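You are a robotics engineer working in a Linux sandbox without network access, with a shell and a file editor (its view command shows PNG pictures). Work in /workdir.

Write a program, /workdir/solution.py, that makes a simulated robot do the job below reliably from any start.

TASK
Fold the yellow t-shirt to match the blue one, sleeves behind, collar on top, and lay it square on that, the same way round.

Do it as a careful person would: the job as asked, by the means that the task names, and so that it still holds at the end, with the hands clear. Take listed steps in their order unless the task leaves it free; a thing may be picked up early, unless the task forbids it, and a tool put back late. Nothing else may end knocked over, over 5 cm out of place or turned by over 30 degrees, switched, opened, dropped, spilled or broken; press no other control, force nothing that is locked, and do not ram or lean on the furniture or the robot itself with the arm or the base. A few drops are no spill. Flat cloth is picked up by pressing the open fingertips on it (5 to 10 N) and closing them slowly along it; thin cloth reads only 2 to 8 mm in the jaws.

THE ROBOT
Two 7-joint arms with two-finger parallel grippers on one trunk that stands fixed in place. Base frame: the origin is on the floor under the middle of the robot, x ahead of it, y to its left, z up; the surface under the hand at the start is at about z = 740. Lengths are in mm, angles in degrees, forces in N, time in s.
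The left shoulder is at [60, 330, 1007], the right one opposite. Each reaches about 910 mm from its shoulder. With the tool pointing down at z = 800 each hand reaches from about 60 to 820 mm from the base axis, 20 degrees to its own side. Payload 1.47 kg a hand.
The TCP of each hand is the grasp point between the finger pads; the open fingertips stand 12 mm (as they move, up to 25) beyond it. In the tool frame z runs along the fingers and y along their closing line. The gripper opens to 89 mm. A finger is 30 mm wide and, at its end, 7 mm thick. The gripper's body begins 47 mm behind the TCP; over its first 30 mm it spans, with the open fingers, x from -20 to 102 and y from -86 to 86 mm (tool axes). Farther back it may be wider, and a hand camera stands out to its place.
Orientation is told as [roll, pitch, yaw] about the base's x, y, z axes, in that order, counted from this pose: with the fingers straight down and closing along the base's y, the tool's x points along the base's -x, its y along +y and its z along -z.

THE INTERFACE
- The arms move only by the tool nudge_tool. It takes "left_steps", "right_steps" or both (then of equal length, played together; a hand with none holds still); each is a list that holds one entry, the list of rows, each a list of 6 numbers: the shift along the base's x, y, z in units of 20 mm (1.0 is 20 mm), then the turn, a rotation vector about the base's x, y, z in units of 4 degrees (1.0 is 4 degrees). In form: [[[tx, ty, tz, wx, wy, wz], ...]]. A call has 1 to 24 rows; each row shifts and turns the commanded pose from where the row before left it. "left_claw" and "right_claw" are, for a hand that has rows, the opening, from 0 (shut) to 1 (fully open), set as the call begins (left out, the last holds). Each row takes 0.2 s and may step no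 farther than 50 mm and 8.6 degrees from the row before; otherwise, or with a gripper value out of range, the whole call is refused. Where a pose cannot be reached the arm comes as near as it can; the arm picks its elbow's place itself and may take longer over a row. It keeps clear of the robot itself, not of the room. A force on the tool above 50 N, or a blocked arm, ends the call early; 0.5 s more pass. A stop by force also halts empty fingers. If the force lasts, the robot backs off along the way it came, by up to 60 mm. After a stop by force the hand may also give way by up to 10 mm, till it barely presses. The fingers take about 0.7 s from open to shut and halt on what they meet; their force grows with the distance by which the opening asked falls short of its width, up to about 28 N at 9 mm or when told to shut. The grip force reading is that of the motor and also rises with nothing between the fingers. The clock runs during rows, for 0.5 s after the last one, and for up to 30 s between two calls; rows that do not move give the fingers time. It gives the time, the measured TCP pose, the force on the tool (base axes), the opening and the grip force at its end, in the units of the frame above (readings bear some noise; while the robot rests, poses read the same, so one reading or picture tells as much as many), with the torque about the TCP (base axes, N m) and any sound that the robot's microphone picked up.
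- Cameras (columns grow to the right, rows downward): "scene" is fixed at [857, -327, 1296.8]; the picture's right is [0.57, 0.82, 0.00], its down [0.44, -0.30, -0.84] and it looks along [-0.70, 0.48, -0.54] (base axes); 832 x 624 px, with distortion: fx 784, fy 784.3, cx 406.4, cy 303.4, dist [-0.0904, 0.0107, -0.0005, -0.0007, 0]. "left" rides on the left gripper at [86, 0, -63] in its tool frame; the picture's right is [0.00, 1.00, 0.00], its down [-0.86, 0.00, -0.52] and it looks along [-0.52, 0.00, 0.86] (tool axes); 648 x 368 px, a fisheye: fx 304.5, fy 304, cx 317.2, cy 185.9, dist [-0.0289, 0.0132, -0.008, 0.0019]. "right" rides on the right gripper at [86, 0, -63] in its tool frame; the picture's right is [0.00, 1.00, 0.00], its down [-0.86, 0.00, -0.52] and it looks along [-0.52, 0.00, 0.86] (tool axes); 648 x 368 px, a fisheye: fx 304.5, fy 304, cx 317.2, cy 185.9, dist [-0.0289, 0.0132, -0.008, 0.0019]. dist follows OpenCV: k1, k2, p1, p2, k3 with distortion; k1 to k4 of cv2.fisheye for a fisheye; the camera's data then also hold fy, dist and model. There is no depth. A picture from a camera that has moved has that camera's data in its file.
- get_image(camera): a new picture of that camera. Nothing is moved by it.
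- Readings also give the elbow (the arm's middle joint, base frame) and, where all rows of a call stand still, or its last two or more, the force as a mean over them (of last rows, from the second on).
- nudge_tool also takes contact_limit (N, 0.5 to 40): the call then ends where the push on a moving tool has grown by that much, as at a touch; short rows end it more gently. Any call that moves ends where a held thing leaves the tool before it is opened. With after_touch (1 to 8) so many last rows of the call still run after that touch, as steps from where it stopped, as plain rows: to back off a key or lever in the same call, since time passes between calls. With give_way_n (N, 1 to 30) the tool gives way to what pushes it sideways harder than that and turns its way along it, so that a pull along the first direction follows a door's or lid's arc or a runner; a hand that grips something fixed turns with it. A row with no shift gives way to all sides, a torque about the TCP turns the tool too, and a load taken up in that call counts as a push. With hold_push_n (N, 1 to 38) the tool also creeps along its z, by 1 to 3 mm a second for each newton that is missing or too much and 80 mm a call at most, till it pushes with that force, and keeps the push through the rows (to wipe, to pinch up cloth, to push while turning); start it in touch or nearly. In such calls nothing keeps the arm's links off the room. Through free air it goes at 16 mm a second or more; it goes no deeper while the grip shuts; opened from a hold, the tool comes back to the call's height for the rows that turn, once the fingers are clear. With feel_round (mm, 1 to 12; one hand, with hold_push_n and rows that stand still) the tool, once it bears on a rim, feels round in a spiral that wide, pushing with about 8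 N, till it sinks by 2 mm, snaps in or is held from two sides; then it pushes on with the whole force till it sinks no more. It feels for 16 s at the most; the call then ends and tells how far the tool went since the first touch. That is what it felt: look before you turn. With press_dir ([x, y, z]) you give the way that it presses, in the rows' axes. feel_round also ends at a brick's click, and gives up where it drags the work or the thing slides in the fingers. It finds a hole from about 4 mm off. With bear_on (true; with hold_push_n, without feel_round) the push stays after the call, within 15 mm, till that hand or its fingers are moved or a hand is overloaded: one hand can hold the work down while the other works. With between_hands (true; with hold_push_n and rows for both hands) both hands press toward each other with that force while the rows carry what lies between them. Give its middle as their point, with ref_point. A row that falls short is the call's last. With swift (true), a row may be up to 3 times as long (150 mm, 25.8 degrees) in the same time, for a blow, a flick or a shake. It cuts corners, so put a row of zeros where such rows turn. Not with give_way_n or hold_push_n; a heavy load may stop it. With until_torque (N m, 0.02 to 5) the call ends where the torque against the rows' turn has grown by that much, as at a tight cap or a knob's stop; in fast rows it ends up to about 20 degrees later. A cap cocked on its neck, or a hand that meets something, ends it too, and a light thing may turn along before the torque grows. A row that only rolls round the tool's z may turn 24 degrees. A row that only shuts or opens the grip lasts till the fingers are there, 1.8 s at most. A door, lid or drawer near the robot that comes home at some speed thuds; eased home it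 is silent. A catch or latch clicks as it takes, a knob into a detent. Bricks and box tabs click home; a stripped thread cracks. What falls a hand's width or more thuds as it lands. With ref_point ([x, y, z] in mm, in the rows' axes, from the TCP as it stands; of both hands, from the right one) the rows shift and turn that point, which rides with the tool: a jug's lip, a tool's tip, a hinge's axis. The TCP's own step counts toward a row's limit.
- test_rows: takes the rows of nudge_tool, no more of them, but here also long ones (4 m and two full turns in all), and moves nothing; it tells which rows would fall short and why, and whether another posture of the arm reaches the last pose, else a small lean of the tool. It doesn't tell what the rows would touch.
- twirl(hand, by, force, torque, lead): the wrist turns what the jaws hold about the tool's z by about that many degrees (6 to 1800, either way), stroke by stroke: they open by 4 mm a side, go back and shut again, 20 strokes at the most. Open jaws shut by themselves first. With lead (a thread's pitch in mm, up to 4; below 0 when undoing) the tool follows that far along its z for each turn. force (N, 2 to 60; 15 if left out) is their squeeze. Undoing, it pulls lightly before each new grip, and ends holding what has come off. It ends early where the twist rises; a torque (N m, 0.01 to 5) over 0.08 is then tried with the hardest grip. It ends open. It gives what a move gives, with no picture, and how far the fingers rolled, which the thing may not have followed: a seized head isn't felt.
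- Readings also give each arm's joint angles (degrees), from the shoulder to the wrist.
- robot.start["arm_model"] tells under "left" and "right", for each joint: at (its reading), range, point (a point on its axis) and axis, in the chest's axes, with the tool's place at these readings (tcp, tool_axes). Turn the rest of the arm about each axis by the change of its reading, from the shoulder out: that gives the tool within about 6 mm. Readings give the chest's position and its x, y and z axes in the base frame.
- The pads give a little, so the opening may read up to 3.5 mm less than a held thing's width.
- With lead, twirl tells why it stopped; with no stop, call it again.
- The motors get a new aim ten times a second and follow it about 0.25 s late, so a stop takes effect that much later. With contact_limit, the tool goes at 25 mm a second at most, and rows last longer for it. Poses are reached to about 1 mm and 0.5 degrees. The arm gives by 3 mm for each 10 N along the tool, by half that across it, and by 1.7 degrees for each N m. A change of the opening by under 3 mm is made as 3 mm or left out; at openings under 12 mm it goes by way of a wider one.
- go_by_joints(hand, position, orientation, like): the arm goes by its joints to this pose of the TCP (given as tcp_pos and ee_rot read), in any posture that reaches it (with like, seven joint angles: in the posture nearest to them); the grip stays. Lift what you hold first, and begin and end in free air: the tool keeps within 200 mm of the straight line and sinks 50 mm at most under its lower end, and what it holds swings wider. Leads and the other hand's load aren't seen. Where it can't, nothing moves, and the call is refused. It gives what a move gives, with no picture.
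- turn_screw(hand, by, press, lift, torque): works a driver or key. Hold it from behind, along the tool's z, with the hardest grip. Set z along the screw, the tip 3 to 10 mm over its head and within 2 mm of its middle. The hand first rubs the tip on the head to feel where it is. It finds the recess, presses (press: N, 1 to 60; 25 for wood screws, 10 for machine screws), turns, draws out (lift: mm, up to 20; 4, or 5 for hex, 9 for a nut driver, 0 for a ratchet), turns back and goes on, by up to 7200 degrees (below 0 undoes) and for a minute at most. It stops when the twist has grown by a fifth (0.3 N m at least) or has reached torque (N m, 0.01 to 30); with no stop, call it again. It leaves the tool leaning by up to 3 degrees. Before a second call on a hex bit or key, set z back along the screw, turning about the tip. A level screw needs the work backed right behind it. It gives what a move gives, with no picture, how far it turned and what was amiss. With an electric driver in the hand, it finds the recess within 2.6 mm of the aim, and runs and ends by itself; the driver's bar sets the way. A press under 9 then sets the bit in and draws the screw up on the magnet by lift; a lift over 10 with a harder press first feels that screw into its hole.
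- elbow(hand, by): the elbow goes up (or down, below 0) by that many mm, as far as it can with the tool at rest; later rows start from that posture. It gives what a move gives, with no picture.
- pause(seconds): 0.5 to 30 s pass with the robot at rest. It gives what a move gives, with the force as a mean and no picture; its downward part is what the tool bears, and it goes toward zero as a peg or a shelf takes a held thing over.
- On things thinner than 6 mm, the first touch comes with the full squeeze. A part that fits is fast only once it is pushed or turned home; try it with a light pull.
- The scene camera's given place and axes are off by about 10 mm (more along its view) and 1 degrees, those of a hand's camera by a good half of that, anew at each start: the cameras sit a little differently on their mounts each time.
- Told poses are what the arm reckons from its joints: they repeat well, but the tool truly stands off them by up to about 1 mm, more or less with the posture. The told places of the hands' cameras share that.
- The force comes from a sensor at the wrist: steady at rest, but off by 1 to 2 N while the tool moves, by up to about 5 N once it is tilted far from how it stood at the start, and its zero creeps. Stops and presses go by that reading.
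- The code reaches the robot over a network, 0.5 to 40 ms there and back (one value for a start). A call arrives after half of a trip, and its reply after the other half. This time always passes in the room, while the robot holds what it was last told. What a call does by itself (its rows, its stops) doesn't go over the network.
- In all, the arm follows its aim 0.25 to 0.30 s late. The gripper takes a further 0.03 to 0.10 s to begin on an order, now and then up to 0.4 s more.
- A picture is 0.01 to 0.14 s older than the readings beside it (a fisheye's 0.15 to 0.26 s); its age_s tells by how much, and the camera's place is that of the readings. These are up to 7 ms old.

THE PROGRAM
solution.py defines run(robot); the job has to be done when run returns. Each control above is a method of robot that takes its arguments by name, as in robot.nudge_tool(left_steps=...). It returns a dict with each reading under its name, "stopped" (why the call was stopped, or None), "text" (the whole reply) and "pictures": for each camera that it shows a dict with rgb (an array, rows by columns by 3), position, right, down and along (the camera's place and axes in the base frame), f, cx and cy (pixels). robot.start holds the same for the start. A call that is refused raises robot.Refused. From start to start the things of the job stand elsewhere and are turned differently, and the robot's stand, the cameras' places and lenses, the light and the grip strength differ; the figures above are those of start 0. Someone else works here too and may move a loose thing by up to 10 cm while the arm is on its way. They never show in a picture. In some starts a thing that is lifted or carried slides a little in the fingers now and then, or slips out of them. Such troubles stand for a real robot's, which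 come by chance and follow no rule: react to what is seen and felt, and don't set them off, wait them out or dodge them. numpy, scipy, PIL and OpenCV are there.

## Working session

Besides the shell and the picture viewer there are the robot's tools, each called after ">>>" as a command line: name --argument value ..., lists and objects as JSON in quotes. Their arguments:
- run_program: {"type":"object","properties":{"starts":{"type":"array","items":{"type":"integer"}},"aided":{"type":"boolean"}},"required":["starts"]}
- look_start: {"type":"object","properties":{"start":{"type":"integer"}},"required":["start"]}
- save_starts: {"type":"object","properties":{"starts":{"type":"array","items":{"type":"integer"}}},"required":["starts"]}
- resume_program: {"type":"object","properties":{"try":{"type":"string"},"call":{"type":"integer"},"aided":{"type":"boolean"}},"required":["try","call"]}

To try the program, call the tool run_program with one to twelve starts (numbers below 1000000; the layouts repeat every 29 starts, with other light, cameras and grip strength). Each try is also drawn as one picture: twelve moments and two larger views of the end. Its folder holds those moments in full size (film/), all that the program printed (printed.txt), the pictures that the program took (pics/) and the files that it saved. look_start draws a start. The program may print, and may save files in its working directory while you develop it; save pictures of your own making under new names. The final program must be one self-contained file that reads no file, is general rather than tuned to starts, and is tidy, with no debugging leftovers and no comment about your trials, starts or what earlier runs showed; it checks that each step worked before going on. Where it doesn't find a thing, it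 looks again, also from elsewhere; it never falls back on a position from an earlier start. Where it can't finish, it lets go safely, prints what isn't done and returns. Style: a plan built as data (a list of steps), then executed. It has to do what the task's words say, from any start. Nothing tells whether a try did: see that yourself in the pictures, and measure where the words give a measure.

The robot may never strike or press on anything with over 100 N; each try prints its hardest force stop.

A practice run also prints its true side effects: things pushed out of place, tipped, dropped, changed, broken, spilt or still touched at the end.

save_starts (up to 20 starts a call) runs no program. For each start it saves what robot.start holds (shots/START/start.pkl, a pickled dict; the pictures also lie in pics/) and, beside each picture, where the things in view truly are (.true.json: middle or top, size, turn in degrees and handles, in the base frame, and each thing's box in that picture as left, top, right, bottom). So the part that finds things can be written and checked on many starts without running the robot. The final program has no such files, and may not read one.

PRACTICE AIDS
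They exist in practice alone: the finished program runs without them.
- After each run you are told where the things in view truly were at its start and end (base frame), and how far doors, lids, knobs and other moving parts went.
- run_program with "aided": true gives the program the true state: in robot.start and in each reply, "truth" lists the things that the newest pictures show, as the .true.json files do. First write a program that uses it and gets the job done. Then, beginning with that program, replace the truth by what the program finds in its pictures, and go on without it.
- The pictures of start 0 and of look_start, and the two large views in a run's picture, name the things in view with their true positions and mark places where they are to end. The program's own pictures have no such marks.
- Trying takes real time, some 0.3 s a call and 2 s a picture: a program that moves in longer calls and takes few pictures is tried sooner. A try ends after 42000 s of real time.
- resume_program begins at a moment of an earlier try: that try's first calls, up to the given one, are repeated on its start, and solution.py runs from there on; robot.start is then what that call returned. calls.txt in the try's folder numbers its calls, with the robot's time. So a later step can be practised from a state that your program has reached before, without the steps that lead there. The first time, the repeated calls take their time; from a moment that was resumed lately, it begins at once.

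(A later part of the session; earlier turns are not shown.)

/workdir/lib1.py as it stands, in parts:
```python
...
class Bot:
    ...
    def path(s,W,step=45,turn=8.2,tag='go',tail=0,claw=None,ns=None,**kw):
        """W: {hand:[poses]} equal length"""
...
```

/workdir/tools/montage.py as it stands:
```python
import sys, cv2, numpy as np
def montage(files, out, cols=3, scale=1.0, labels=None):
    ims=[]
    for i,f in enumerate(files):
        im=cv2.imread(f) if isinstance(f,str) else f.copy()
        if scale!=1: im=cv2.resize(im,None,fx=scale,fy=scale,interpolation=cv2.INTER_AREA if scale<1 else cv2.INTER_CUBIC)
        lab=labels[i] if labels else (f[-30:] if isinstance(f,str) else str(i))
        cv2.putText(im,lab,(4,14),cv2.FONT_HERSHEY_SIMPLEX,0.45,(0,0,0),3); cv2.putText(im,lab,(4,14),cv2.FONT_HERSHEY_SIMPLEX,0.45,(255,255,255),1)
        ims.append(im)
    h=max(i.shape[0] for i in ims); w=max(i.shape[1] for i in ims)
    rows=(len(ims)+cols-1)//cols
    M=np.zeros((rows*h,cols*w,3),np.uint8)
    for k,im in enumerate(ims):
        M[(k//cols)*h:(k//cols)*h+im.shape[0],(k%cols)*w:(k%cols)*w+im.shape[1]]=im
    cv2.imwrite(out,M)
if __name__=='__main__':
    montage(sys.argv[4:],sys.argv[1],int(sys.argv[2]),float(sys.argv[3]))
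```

View /tmp/a.png

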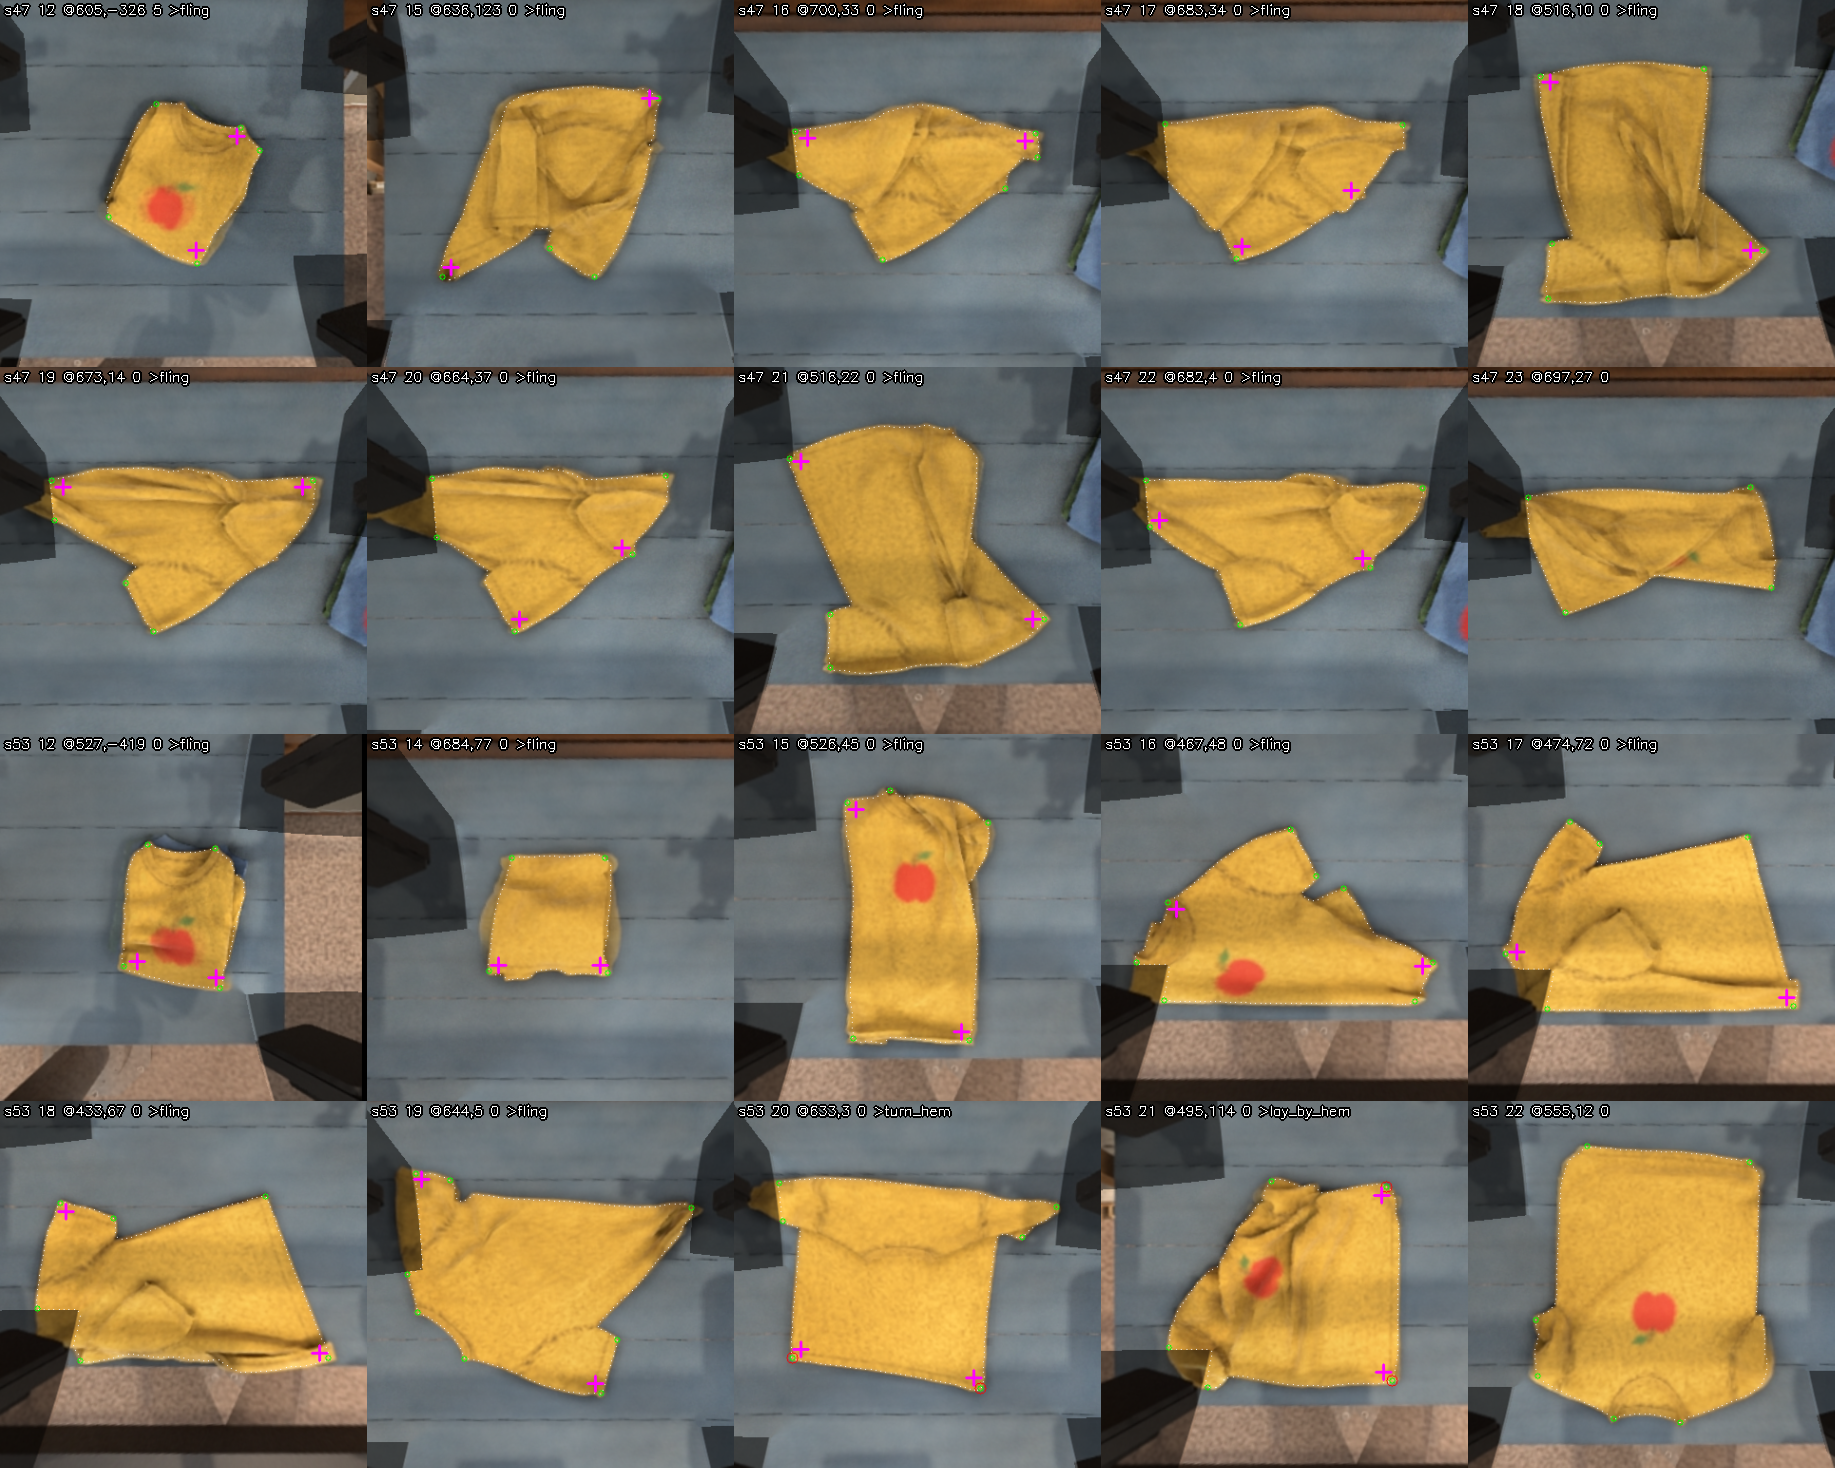

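View /tmp/b.png

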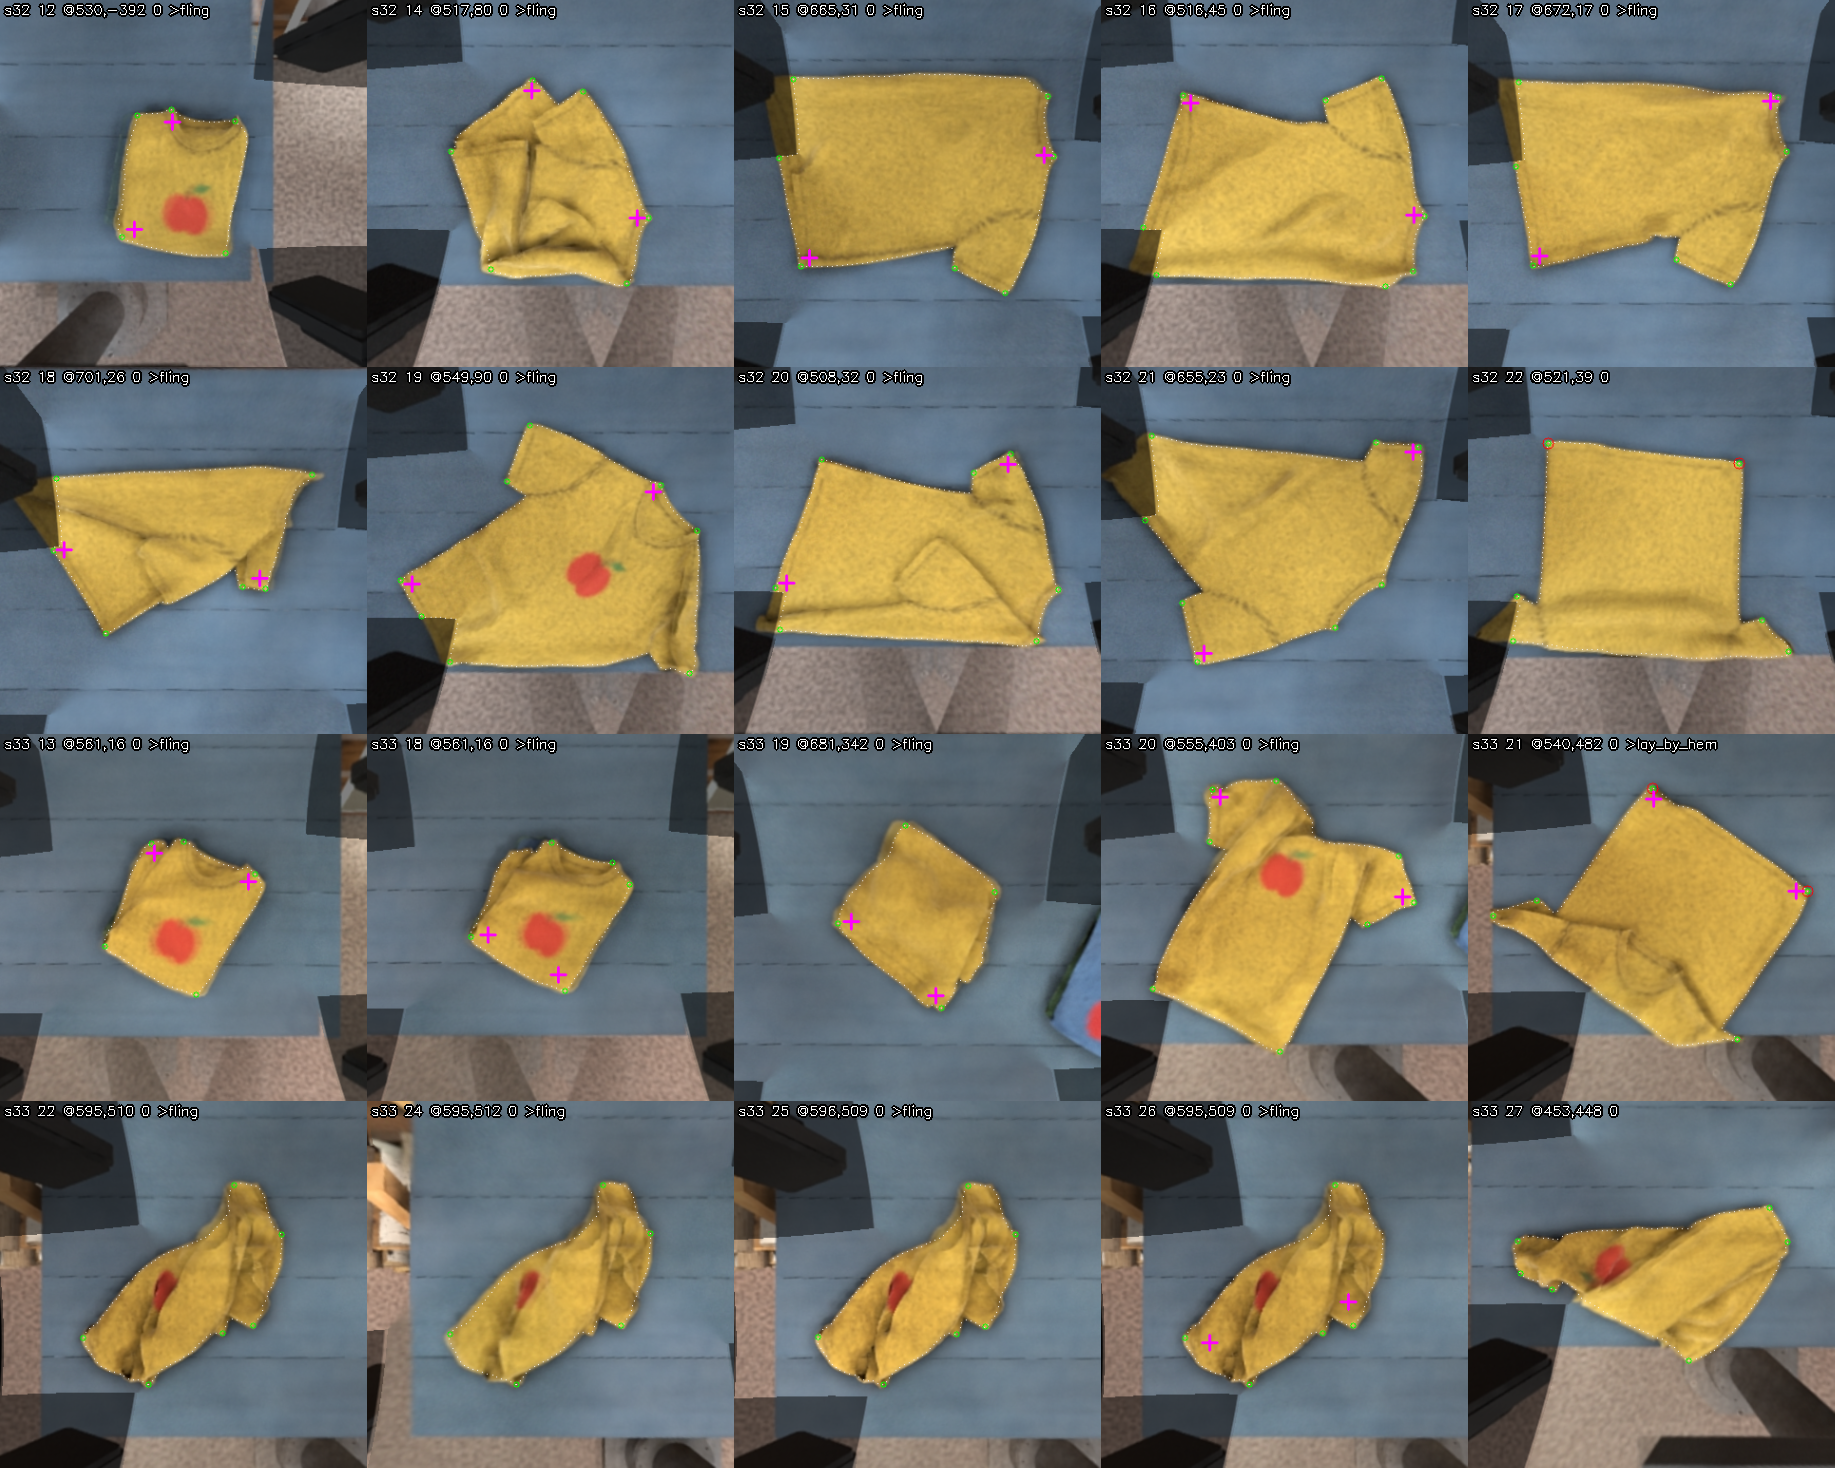

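```bash
cd /workdir && python3 tools/story.py /tmp/a.png 6 0.8 runs/023_start60:5 runs/023_start46:0; grep -E "NOTE spread" runs/023_start46/log.txt | cut -c1-120; grep -n -B7 -A8 "stopped in" runs/023_start60/log.txt | grep -E "^[0-9]+[-:]#" | sed -E 's/J[-0-9,]+//g' | cut -c1-190 | grep -B7 -A6 "limit at"; grep "^table" runs/023_start*/log.txt | cut -c1-200
```

```text
   NOTE spread frame=[756.0, 412.0]@-175.5 collar=26 side=27 sleeves=[208, 137] end=[377, 388, 383]
   NOTE spread frame=[595.0, 153.0]@88.9 collar=26 side=39 sleeves=[161, 104] end=[407, 351, 387]
   NOTE spread frame=[242.0, 491.0]@-14.9 collar=23 side=5 sleeves=[241, 240] end=[399, 400, 406]
   NOTE spread frame=[672.0, 320.0]@176.6 collar=36 side=36 sleeves=[155, 122] end=[353, 347, 364]
   NOTE spread frame=[309.0, 483.0]@-28.1 collar=7 side=8 sleeves=[225, 220] end=[432, 417, 407]
   NOTE spread frame=[287.0, 466.0]@-24.4 collar=8 side=8 sleeves=[208, 219] end=[428, 424, 409]
   NOTE spread frame=[299.0, 480.0]@-26.1 collar=11 side=8 sleeves=[193, 214] end=[431, 415, 411]
   NOTE spread frame=[261.0, 544.0]@-27.6 collar=11 side=9 sleeves=[190, 226] end=[402, 399, 392]
   NOTE spread frame=[336.0, 493.0]@-31.0 collar=7 side=21 sleeves=[186, 221] end=[422, 404, 386]
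   NOTE spread frame=[300.0, 476.0]@-24.8 collar=8 side=8 sleeves=[186, 220] end=[427, 420, 407]
   NOTE spread frame=[300.0, 462.0]@-24.7 collar=13 side=8 sleeves=[192, 212] end=[421, 416, 415]
   NOTE spread frame=[465.0, 211.0]@51.8 collar=71 side=119 sleeves=[78, 146] end=[256, 311, 0]
   NOTE spread frame=[689.0, 198.0]@106.4 collar=61 side=97 sleeves=[47, 96] end=[288, 393, 329]
runs/023_start32/log.txt:table 352.0 988.0 432.5 pile [ 532. -389.] -7 [221.16509864 177.30795144] work Frame(origin=array([377.,   0.]), angle=0)
runs/023_start33/log.txt:table 350.5 986.5 731.0 pile [569.  15.] -25 [220.37109028 177.758591  ] work Frame(origin=array([360.5, 420. ]), angle=-25)
runs/023_start46/log.txt:table 197.5 838.0 782.0 pile [460.  18.] 19 [220.0125408  175.45281553] work Frame(origin=array([282.5, 440. ]), angle=-20)
runs/023_start47/log.txt:table 301.0 941.5 384.5 pile [ 619. -325.] -26 [220.33905275 178.27358333] work Frame(origin=array([341.,   0.]), angle=0)
runs/023_start53/log.txt:table 301.0 937.0 383.0 pile [ 545. -419.] -9 [219.19553635 177.08422612] work Frame(origin=array([341.,   0.]), angle=0)
runs/023_start60/log.txt:table 350.5 988.0 629.0 pile [ 581. -102.] -1 [217.5249012  177.54543378] work Frame(origin=array([360.5, 280. ]), angle=-15)
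```

View /tmp/a.png

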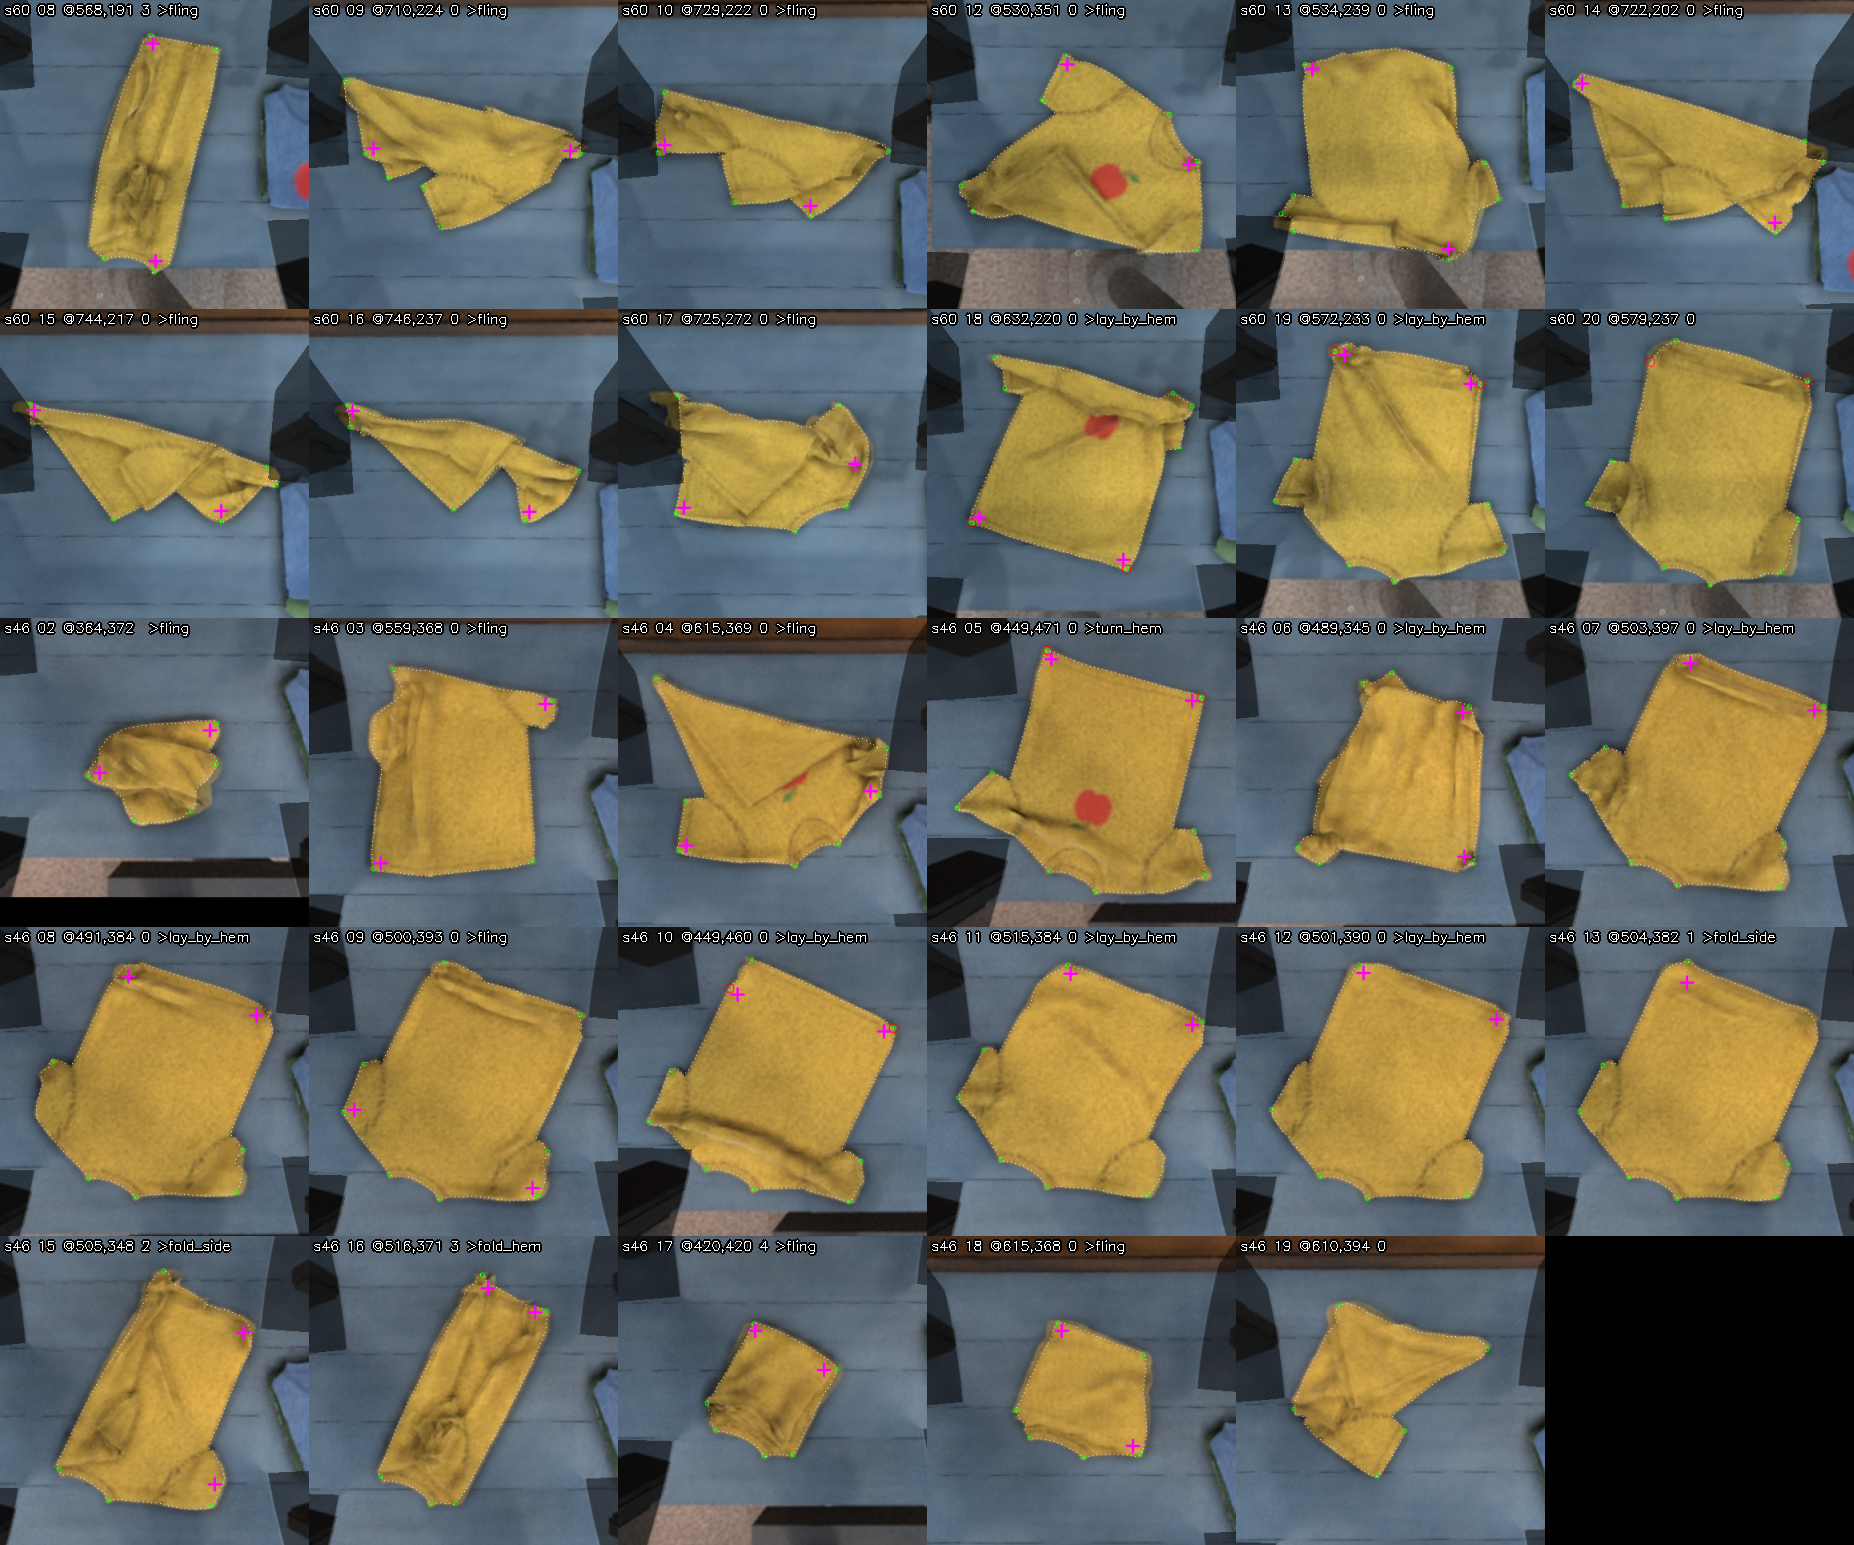

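```bash
cd /workdir && python3 tools/story.py /tmp/a.png 5 0.95 runs/023_start{47,53,32,33}:2:7; for k in 47 53 32 33; do echo == $k; grep -E "NOTE (spread|folded|packet)" runs/023_start$k/log.txt | sed -n '3,6p' | cut -c9-200; grep -E "stack/take/pinch/press|stack/pinch_more/press" runs/023_start$k/log.txt | tail -1 | sed -E 's/J[-0-9,]+//g' | cut -d'|' -f2-; done
```

```text
== 47
spread frame=[342.0, 7.0]@-1.1 collar=13 side=10 sleeves=[201, 245] end=[429, 429, 423]
folded frame=[343.0, 10.0]@-0.7 left=[77, 86, 84, 83, 84, 81, 77, 72] right=[164, 244, 217, 157, 157, 155, 154, 153] collar=14 worst=14 end=432
folded frame=[347.0, -0.0]@0.3 left=[80, 89, 88, 87, 88, 86, 83, 80] right=[84, 83, 83, 85, 86, 85, 84, 77] collar=12 worst=12 end=431
packet frame=[445.0, 4.0]@1.8 size=[221, 176] local=[98, 3] fold=[209, 208, 208] widths=[[87, 89, 88, 87], [89, 88, 87, 86]] hem=[-9, 0, -10]
 537 60 757 -88 1 -37 F7 w6.8  | 541 -46 757 92 -1 37 F6 w5.2  
== 53
spread frame=[332.0, -0.0]@-0.0 collar=10 side=11 sleeves=[199, 196] end=[430, 430, 427]
folded frame=[331.0, 1.0]@0.5 left=[81, 82, 83, 82, 82, 81, 78, 73] right=[157, 184, 191, 157, 157, 156, 155, 155] collar=9 worst=9 end=435
folded frame=[332.0, -0.0]@0.0 left=[80, 82, 82, 83, 83, 83, 80, 74] right=[82, 82, 82, 81, 82, 82, 81, 76] collar=10 worst=10 end=434
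packet frame=[428.0, -0.0]@2.0 size=[222, 167] local=[96, 0] fold=[204, 203, 205] widths=[[83, 84, 84, 83], [85, 84, 83, 83]] hem=[-12, -9, -8]
 517 55 756 -88 1 -37 F6 w7.2  | 522 -50 756 92 -1 37 F6 w6.4  
== 32
spread frame=[377.0, -6.0]@-0.0 collar=14 side=5 sleeves=[207, 195] end=[424, 430, 427]
folded frame=[379.0, -1.0]@-0.4 left=[91, 97, 96, 96, 95, 89, 82, 69] right=[168, 196, 194, 162, 160, 159, 157, 148] collar=17 worst=17 end=430
folded frame=[380.0, -4.0]@-0.4 left=[92, 100, 96, 97, 97, 92, 85, 77] right=[79, 81, 82, 83, 85, 87, 83, 78] collar=14 worst=17 end=431
packet frame=[483.0, 3.0]@0.1 size=[211, 180] local=[103, 8] fold=[208, 208, 202] widths=[[84, 87, 92, 90], [89, 90, 90, 89]] hem=[-3, 5, -1]
 572 56 759 -90 0 -37 F8 w6.0  | 571 -49 756 90 0 37 F6 w6.8  
== 33
spread frame=[349.0, 407.0]@-23.4 collar=10 side=14 sleeves=[188, 183] end=[416, 425, 414]
folded frame=[353.0, 406.0]@-22.8 left=[82, 86, 87, 87, 82, 80, 78, 86] right=[168, 183, 182, 156, 157, 158, 158, 140] collar=13 worst=13 end=428
folded frame=[359.0, 407.0]@-23.5 left=[77, 83, 84, 85, 82, 80, 76, 83] right=[92, 86, 84, 82, 80, 80, 78, 75] collar=16 worst=16 end=427
packet frame=[449.0, 366.0]@-18.5 size=[214, 171] local=[99, -2] fold=[202, 205, 206] widths=[[84, 84, 86, 85], [86, 83, 84, 86]] hem=[-3, 5, -6]
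 551 388 757 -109 -12 -35 F7 w6.8  | 518 289 756 72 12 36 F7 w6.8  
```

View /tmp/a.png

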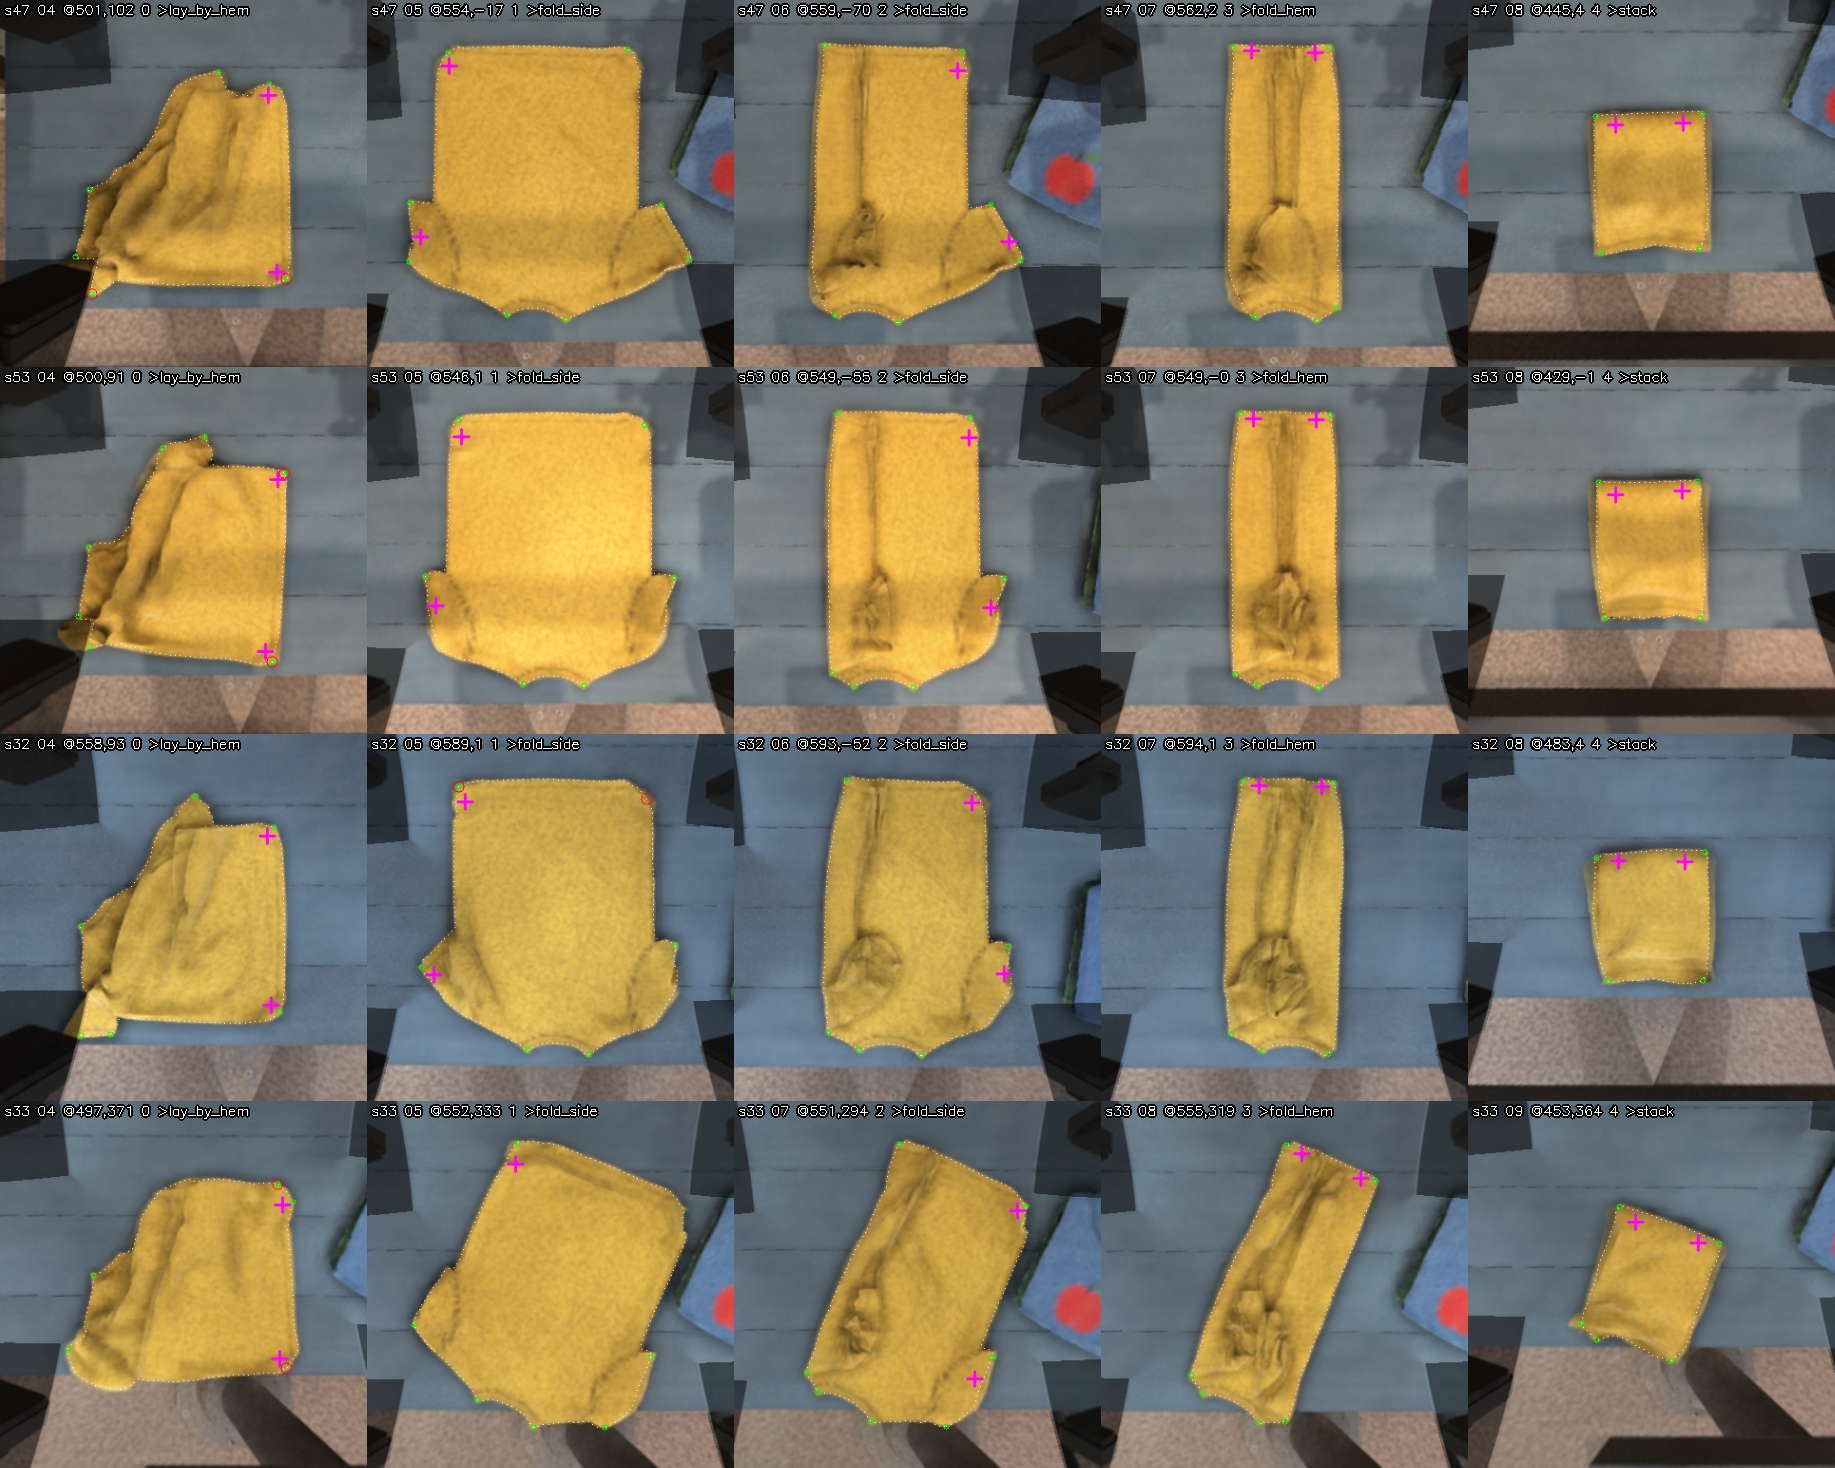

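```bash
cd /workdir && python3 tools/tr.py runs/023_start{47,53,32,33} | grep -A3 "==" | cut -c1-200; for k in 47 53; do grep -E "\] stack/(move|release)" runs/023_start$k/log.txt | cut -c1-260; done; echo; grep -E "\] (spread|let_go)" runs/023_start33/log.txt | grep -v find_pile | sed -n '/lay_by_hem/,$p' | awk 'NR>24' | sed -E 's/J[-0-9,]+//g; s/\[[ 0-9.]+\]//' | grep -E -A14 "take_hem/take/hover" | tail -34 | cut -c1-200
```

```text
== runs/023_start47 pile [619.0, -329.0, 771.0] -26.0
 hand [-292, 228] 1052 | mid [-309, 228] size [56, 176] turn 29 top 1061.0 neck [-277, 243] 846 own [[-335, 281, 855], [-263, 176, 858], [-323, 271, 922], [-308, 248, 929]]
 hand [-39, 4] 1032 | mid [-49, 7] size [83, 167] turn -11 top 1040.0 neck [-10, 7] 825 own [[-39, 71, 828], [-40, -62, 836], [-41, 51, 894], [-38, 25, 904]]
 hand [32, 3] 954 | mid [64, -2] size [121, 180] turn 5 top 962.0 neck [111, 10] 783 own [[84, 72, 789], [65, -80, 788], [30, 47, 811], [31, 21, 822]]
--
== runs/023_start53 pile [546.0, -421.0, 771.0] -10.0
 hand [-180, 396] 1048 | mid [-204, 394] size [58, 171] turn 10 top 1056.0 neck [-181, 413] 853 own [[-199, 442, 851], [-192, 362, 852], [-180, 355, 972], [-205, 436, 953]]
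 hand [-56, 1] 1029 | mid [-80, 2] size [71, 164] turn -5 top 1038.0 neck [-51, 15] 833 own [[-64, 46, 830], [-74, -37, 831], [-63, -41, 951], [-67, 43, 931]]
 hand [39, 2] 946 | mid [54, 1] size [132, 169] turn 17 top 954.0 neck [93, 14] 783 own [[82, 40, 786], [71, -42, 787], [27, -40, 865], [34, 44, 847]]
--
== runs/023_start32 pile [533.0, -388.0, 771.0] -10.0
 hand [-111, 377] 1051 | mid [-128, 382] size [94, 165] turn -9 top 1064.0 neck [-90, 359] 850 own [[-125, 437, 860], [-98, 337, 864], [-105, 348, 955], [-99, 371, 970]]
 hand [82, 3] 1033 | mid [75, 3] size [76, 165] turn -13 top 1047.0 neck [105, -19] 832 own [[86, 46, 836], [88, -44, 843], [81, -29, 934], [95, -7, 949]]
 hand [71, 4] 963 | mid [75, 0] size [97, 168] turn -14 top 976.0 neck [118, -23] 768 own [[97, 49, 789], [93, -34, 785], [64, -30, 864], [82, -6, 871]]
--
== runs/023_start33 pile [570.0, 16.0, 771.0] -28.0
 hand [-263, 252] 1048 | mid [-287, 254] size [136, 164] turn -15 top 1061.0 neck [-254, 254] 846 own [[-295, 320, 862], [-267, 230, 860], [-264, 209, 945], [-277, 285, 942]]
 hand [118, 0] 1030 | mid [105, 7] size [84, 165] turn -8 top 1044.0 neck [145, -6] 829 own [[112, 70, 837], [125, -32, 843], [115, -46, 926], [120, 33, 920]]
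 hand [82, 0] 964 | mid [76, 7] size [82, 164] turn 1 top 978.0 neck [115, -9] 780 own [[100, 78, 780], [95, -28, 791], [71, -48, 849], [78, 32, 854]]
#155 [2775 338.1] stack/move | 455 58 1052 -88 1 -37 F0 w6.8 J-9,-15,25,-89 | 458 -51 1052 91 -1 37 F-0 w5.2 J-10,-12,26,-91 
#157 [2849 341.1] stack/move | 609 -260 1033 -116 2 -47 F0 w6.0 J23,51,33,-84 | 562 -356 1032 64 15 31 F-0 w5.2 J-24,-2,4,-96 
#159 [2890 342.6] stack/move | 672 -293 954 -115 17 -52 F1 w5.6 J26,62,33,-92 | 626 -388 954 64 15 32 F0 w5.2 J-24,15,4,-102 
#161 [2960 345.0] stack/move | 566 -240 808 -116 6 -45 F2 w5.6 J15,55,39,-98 | 518 -335 807 62 38 23 F1 w4.8 J-20,3,12,-166 
#163 [2985 346.2] stack/release | 566 -239 807 -116 6 -45 F1 w26.8 J15,55,39,-98 | 518 -336 807 62 38 23 F0 w26.8 J-20,3,12,-166 
#164 [3001 348.3] stack/release/move | 532 -223 921 -117 6 -45 F1 w26.8 J10,38,43,-93 | 485 -320 920 63 33 25 F0 w26.8 J-25,-23,16,-124 
#156 [2851 333.0] stack/move | 436 55 1048 -88 1 -37 F-0 w7.2 J-7,-18,24,-90 | 439 -54 1048 92 -1 36 F-1 w6.4 J-7,-16,23,-92 
#158 [2944 336.7] stack/move | 499 -358 1029 -99 1 -43 F-0 w6.8 J36,50,31,-50 | 483 -462 1029 81 5 35 F-1 w6.0 J-26,4,-11,-122 
#160 [2979 338.3] stack/move | 593 -373 946 -99 16 -53 F-1 w6.4 J34,64,33,-62 | 577 -478 946 81 6 35 F-1 w6.0 J-28,23,-4,-122 
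#162 [3027 340.7] stack/move | 471 -353 809 -98 18 -41 F1 w6.4 J49,53,12,-42 | 454 -459 808 81 29 34 F0 w5.6 J-34,7,-6,-170 
#164 [3046 341.7] stack/release | 470 -353 808 -98 18 -41 F0 w26.4 J49,53,12,-42 | 454 -460 808 81 29 34 F-0 w26.8 J-34,7,-6,-170 
#165 [3064 343.7] stack/release/move | 434 -347 921 -98 18 -41 F-0 w26.4 J52,36,10,-38 | 417 -453 922 81 29 34 F-1 w26.8 J-36,-15,-8,-153 

#313  spread/lay_by_hem/take_hem/take/hover/move | 726 480 859 -78 0 0 F0 w35.6  | 580 251 865 15 22 6 F0 w35.6  
#314  spread/lay_by_hem/take_hem/take/pinch/move | 726 479 790 -78 0 0 F0 w35.6  | 580 252 796 15 20 6 F0 w35.6  
#315  spread/lay_by_hem/take_hem/take/pinch/move | 726 479 750 -79 0 0 F-0 w35.6  | 581 252 755 15 20 6 F0 w35.6  
#316  spread/lay_by_hem/take_hem/take/pinch/press_and_close | 726 479 743 -79 0 0 F4 w36.0  | 580 252 747 15 20 6 F2 w35.6  
#317  spread/lay_by_hem/take_hem/take/pinch/press_and_close | 727 479 743 -79 0 0 F6 w36.0  | 581 253 747 15 20 6 F6 w36.0  
#318  spread/lay_by_hem/take_hem/take/pinch/press_and_close | 727 479 743 -79 0 0 F6 w3.2  | 581 254 747 15 20 7 F7 w5.2  
#319  spread/lay_by_hem/hang/move | 412 594 1185 -75 8 10 F0 w3.2  | 279 359 1181 11 23 27 F0 w5.2  
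#320  spread/lay_by_hem/hang/move | 417 602 1184 -75 7 9 F0 w3.2  | 274 350 1182 11 22 26 F0 w0.0  stopped in row 2 (left hand): the force on the tool changed 
#321  let_go/move | 734 403 768 -120 0 0 F0 w3.2  | 603 178 766 60 7 6 F0 w0.0  
#322  let_go/release | 734 402 767 -120 0 0 F0 w44.9  | 604 178 765 60 7 6 F0 w44.9  
#323  let_go/release/move | 734 402 912 -120 0 0 F0 w44.9  | 599 175 910 60 9 8 F1 w44.9  
#335  spread/fling/take/hover/move | 481 623 874 -32 0 0 F0 w40.0  | 716 319 895 95 36 61 F0 w39.6   right hand out of reach, approached as far as the arm can: row 24 (row 24: the arm is stretched; sh
#336  spread/fling/take/hover/move | 480 624 872 -32 0 0 F0 w40.0  | 715 320 895 95 36 61 F0 w39.6   right hand out of reach, approached as far as the arm can: row 1 (row 1: the arm is stretched; shor
#337  spread/fling/take/hover/move | 481 625 869 -33 0 0 F-0 w40.0  | 716 320 895 95 36 61 F0 w39.6   right hand out of reach, approached as far as the arm can: row 1 (row 1: the arm is stretched; sho
#338  spread/fling/take/hover/move | 480 625 868 -34 0 0 F0 w40.0  | 715 321 894 96 37 61 F0 w39.6   right hand out of reach, approached as far as the arm can: row 1 (row 1: the arm is stretched; shor
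```

```bash
cd /workdir && python3 - <<'E'
import sys,glob,re; sys.path.insert(0,'tools')
from montage import montage
L=open('runs/023_start32/log.txt').read().splitlines()
i=[n for n,l in enumerate(L) if 'seen15' in l][0]
f=[l.split()[-1].replace('.json','.png') for l in L[i-8:i] if ' pic ' in l]
F=['runs/023_start32/pics/'+x for x in f]
L=open('runs/023_start53/log.txt').read().splitlines()
F+=['runs/023_start53/pics/'+l.split()[-1].replace('.json','.png') for l in L if ' pic ' in l and 'stack/move' in l][1:4]
import cv2
ims=[cv2.imread(x) for x in F]; ims=[i if i.shape[0]==368 else i[100:468,0:648] for i in ims]
montage(ims,'/tmp/a.png',3,1,F)
E
```

```text
(no output)
```

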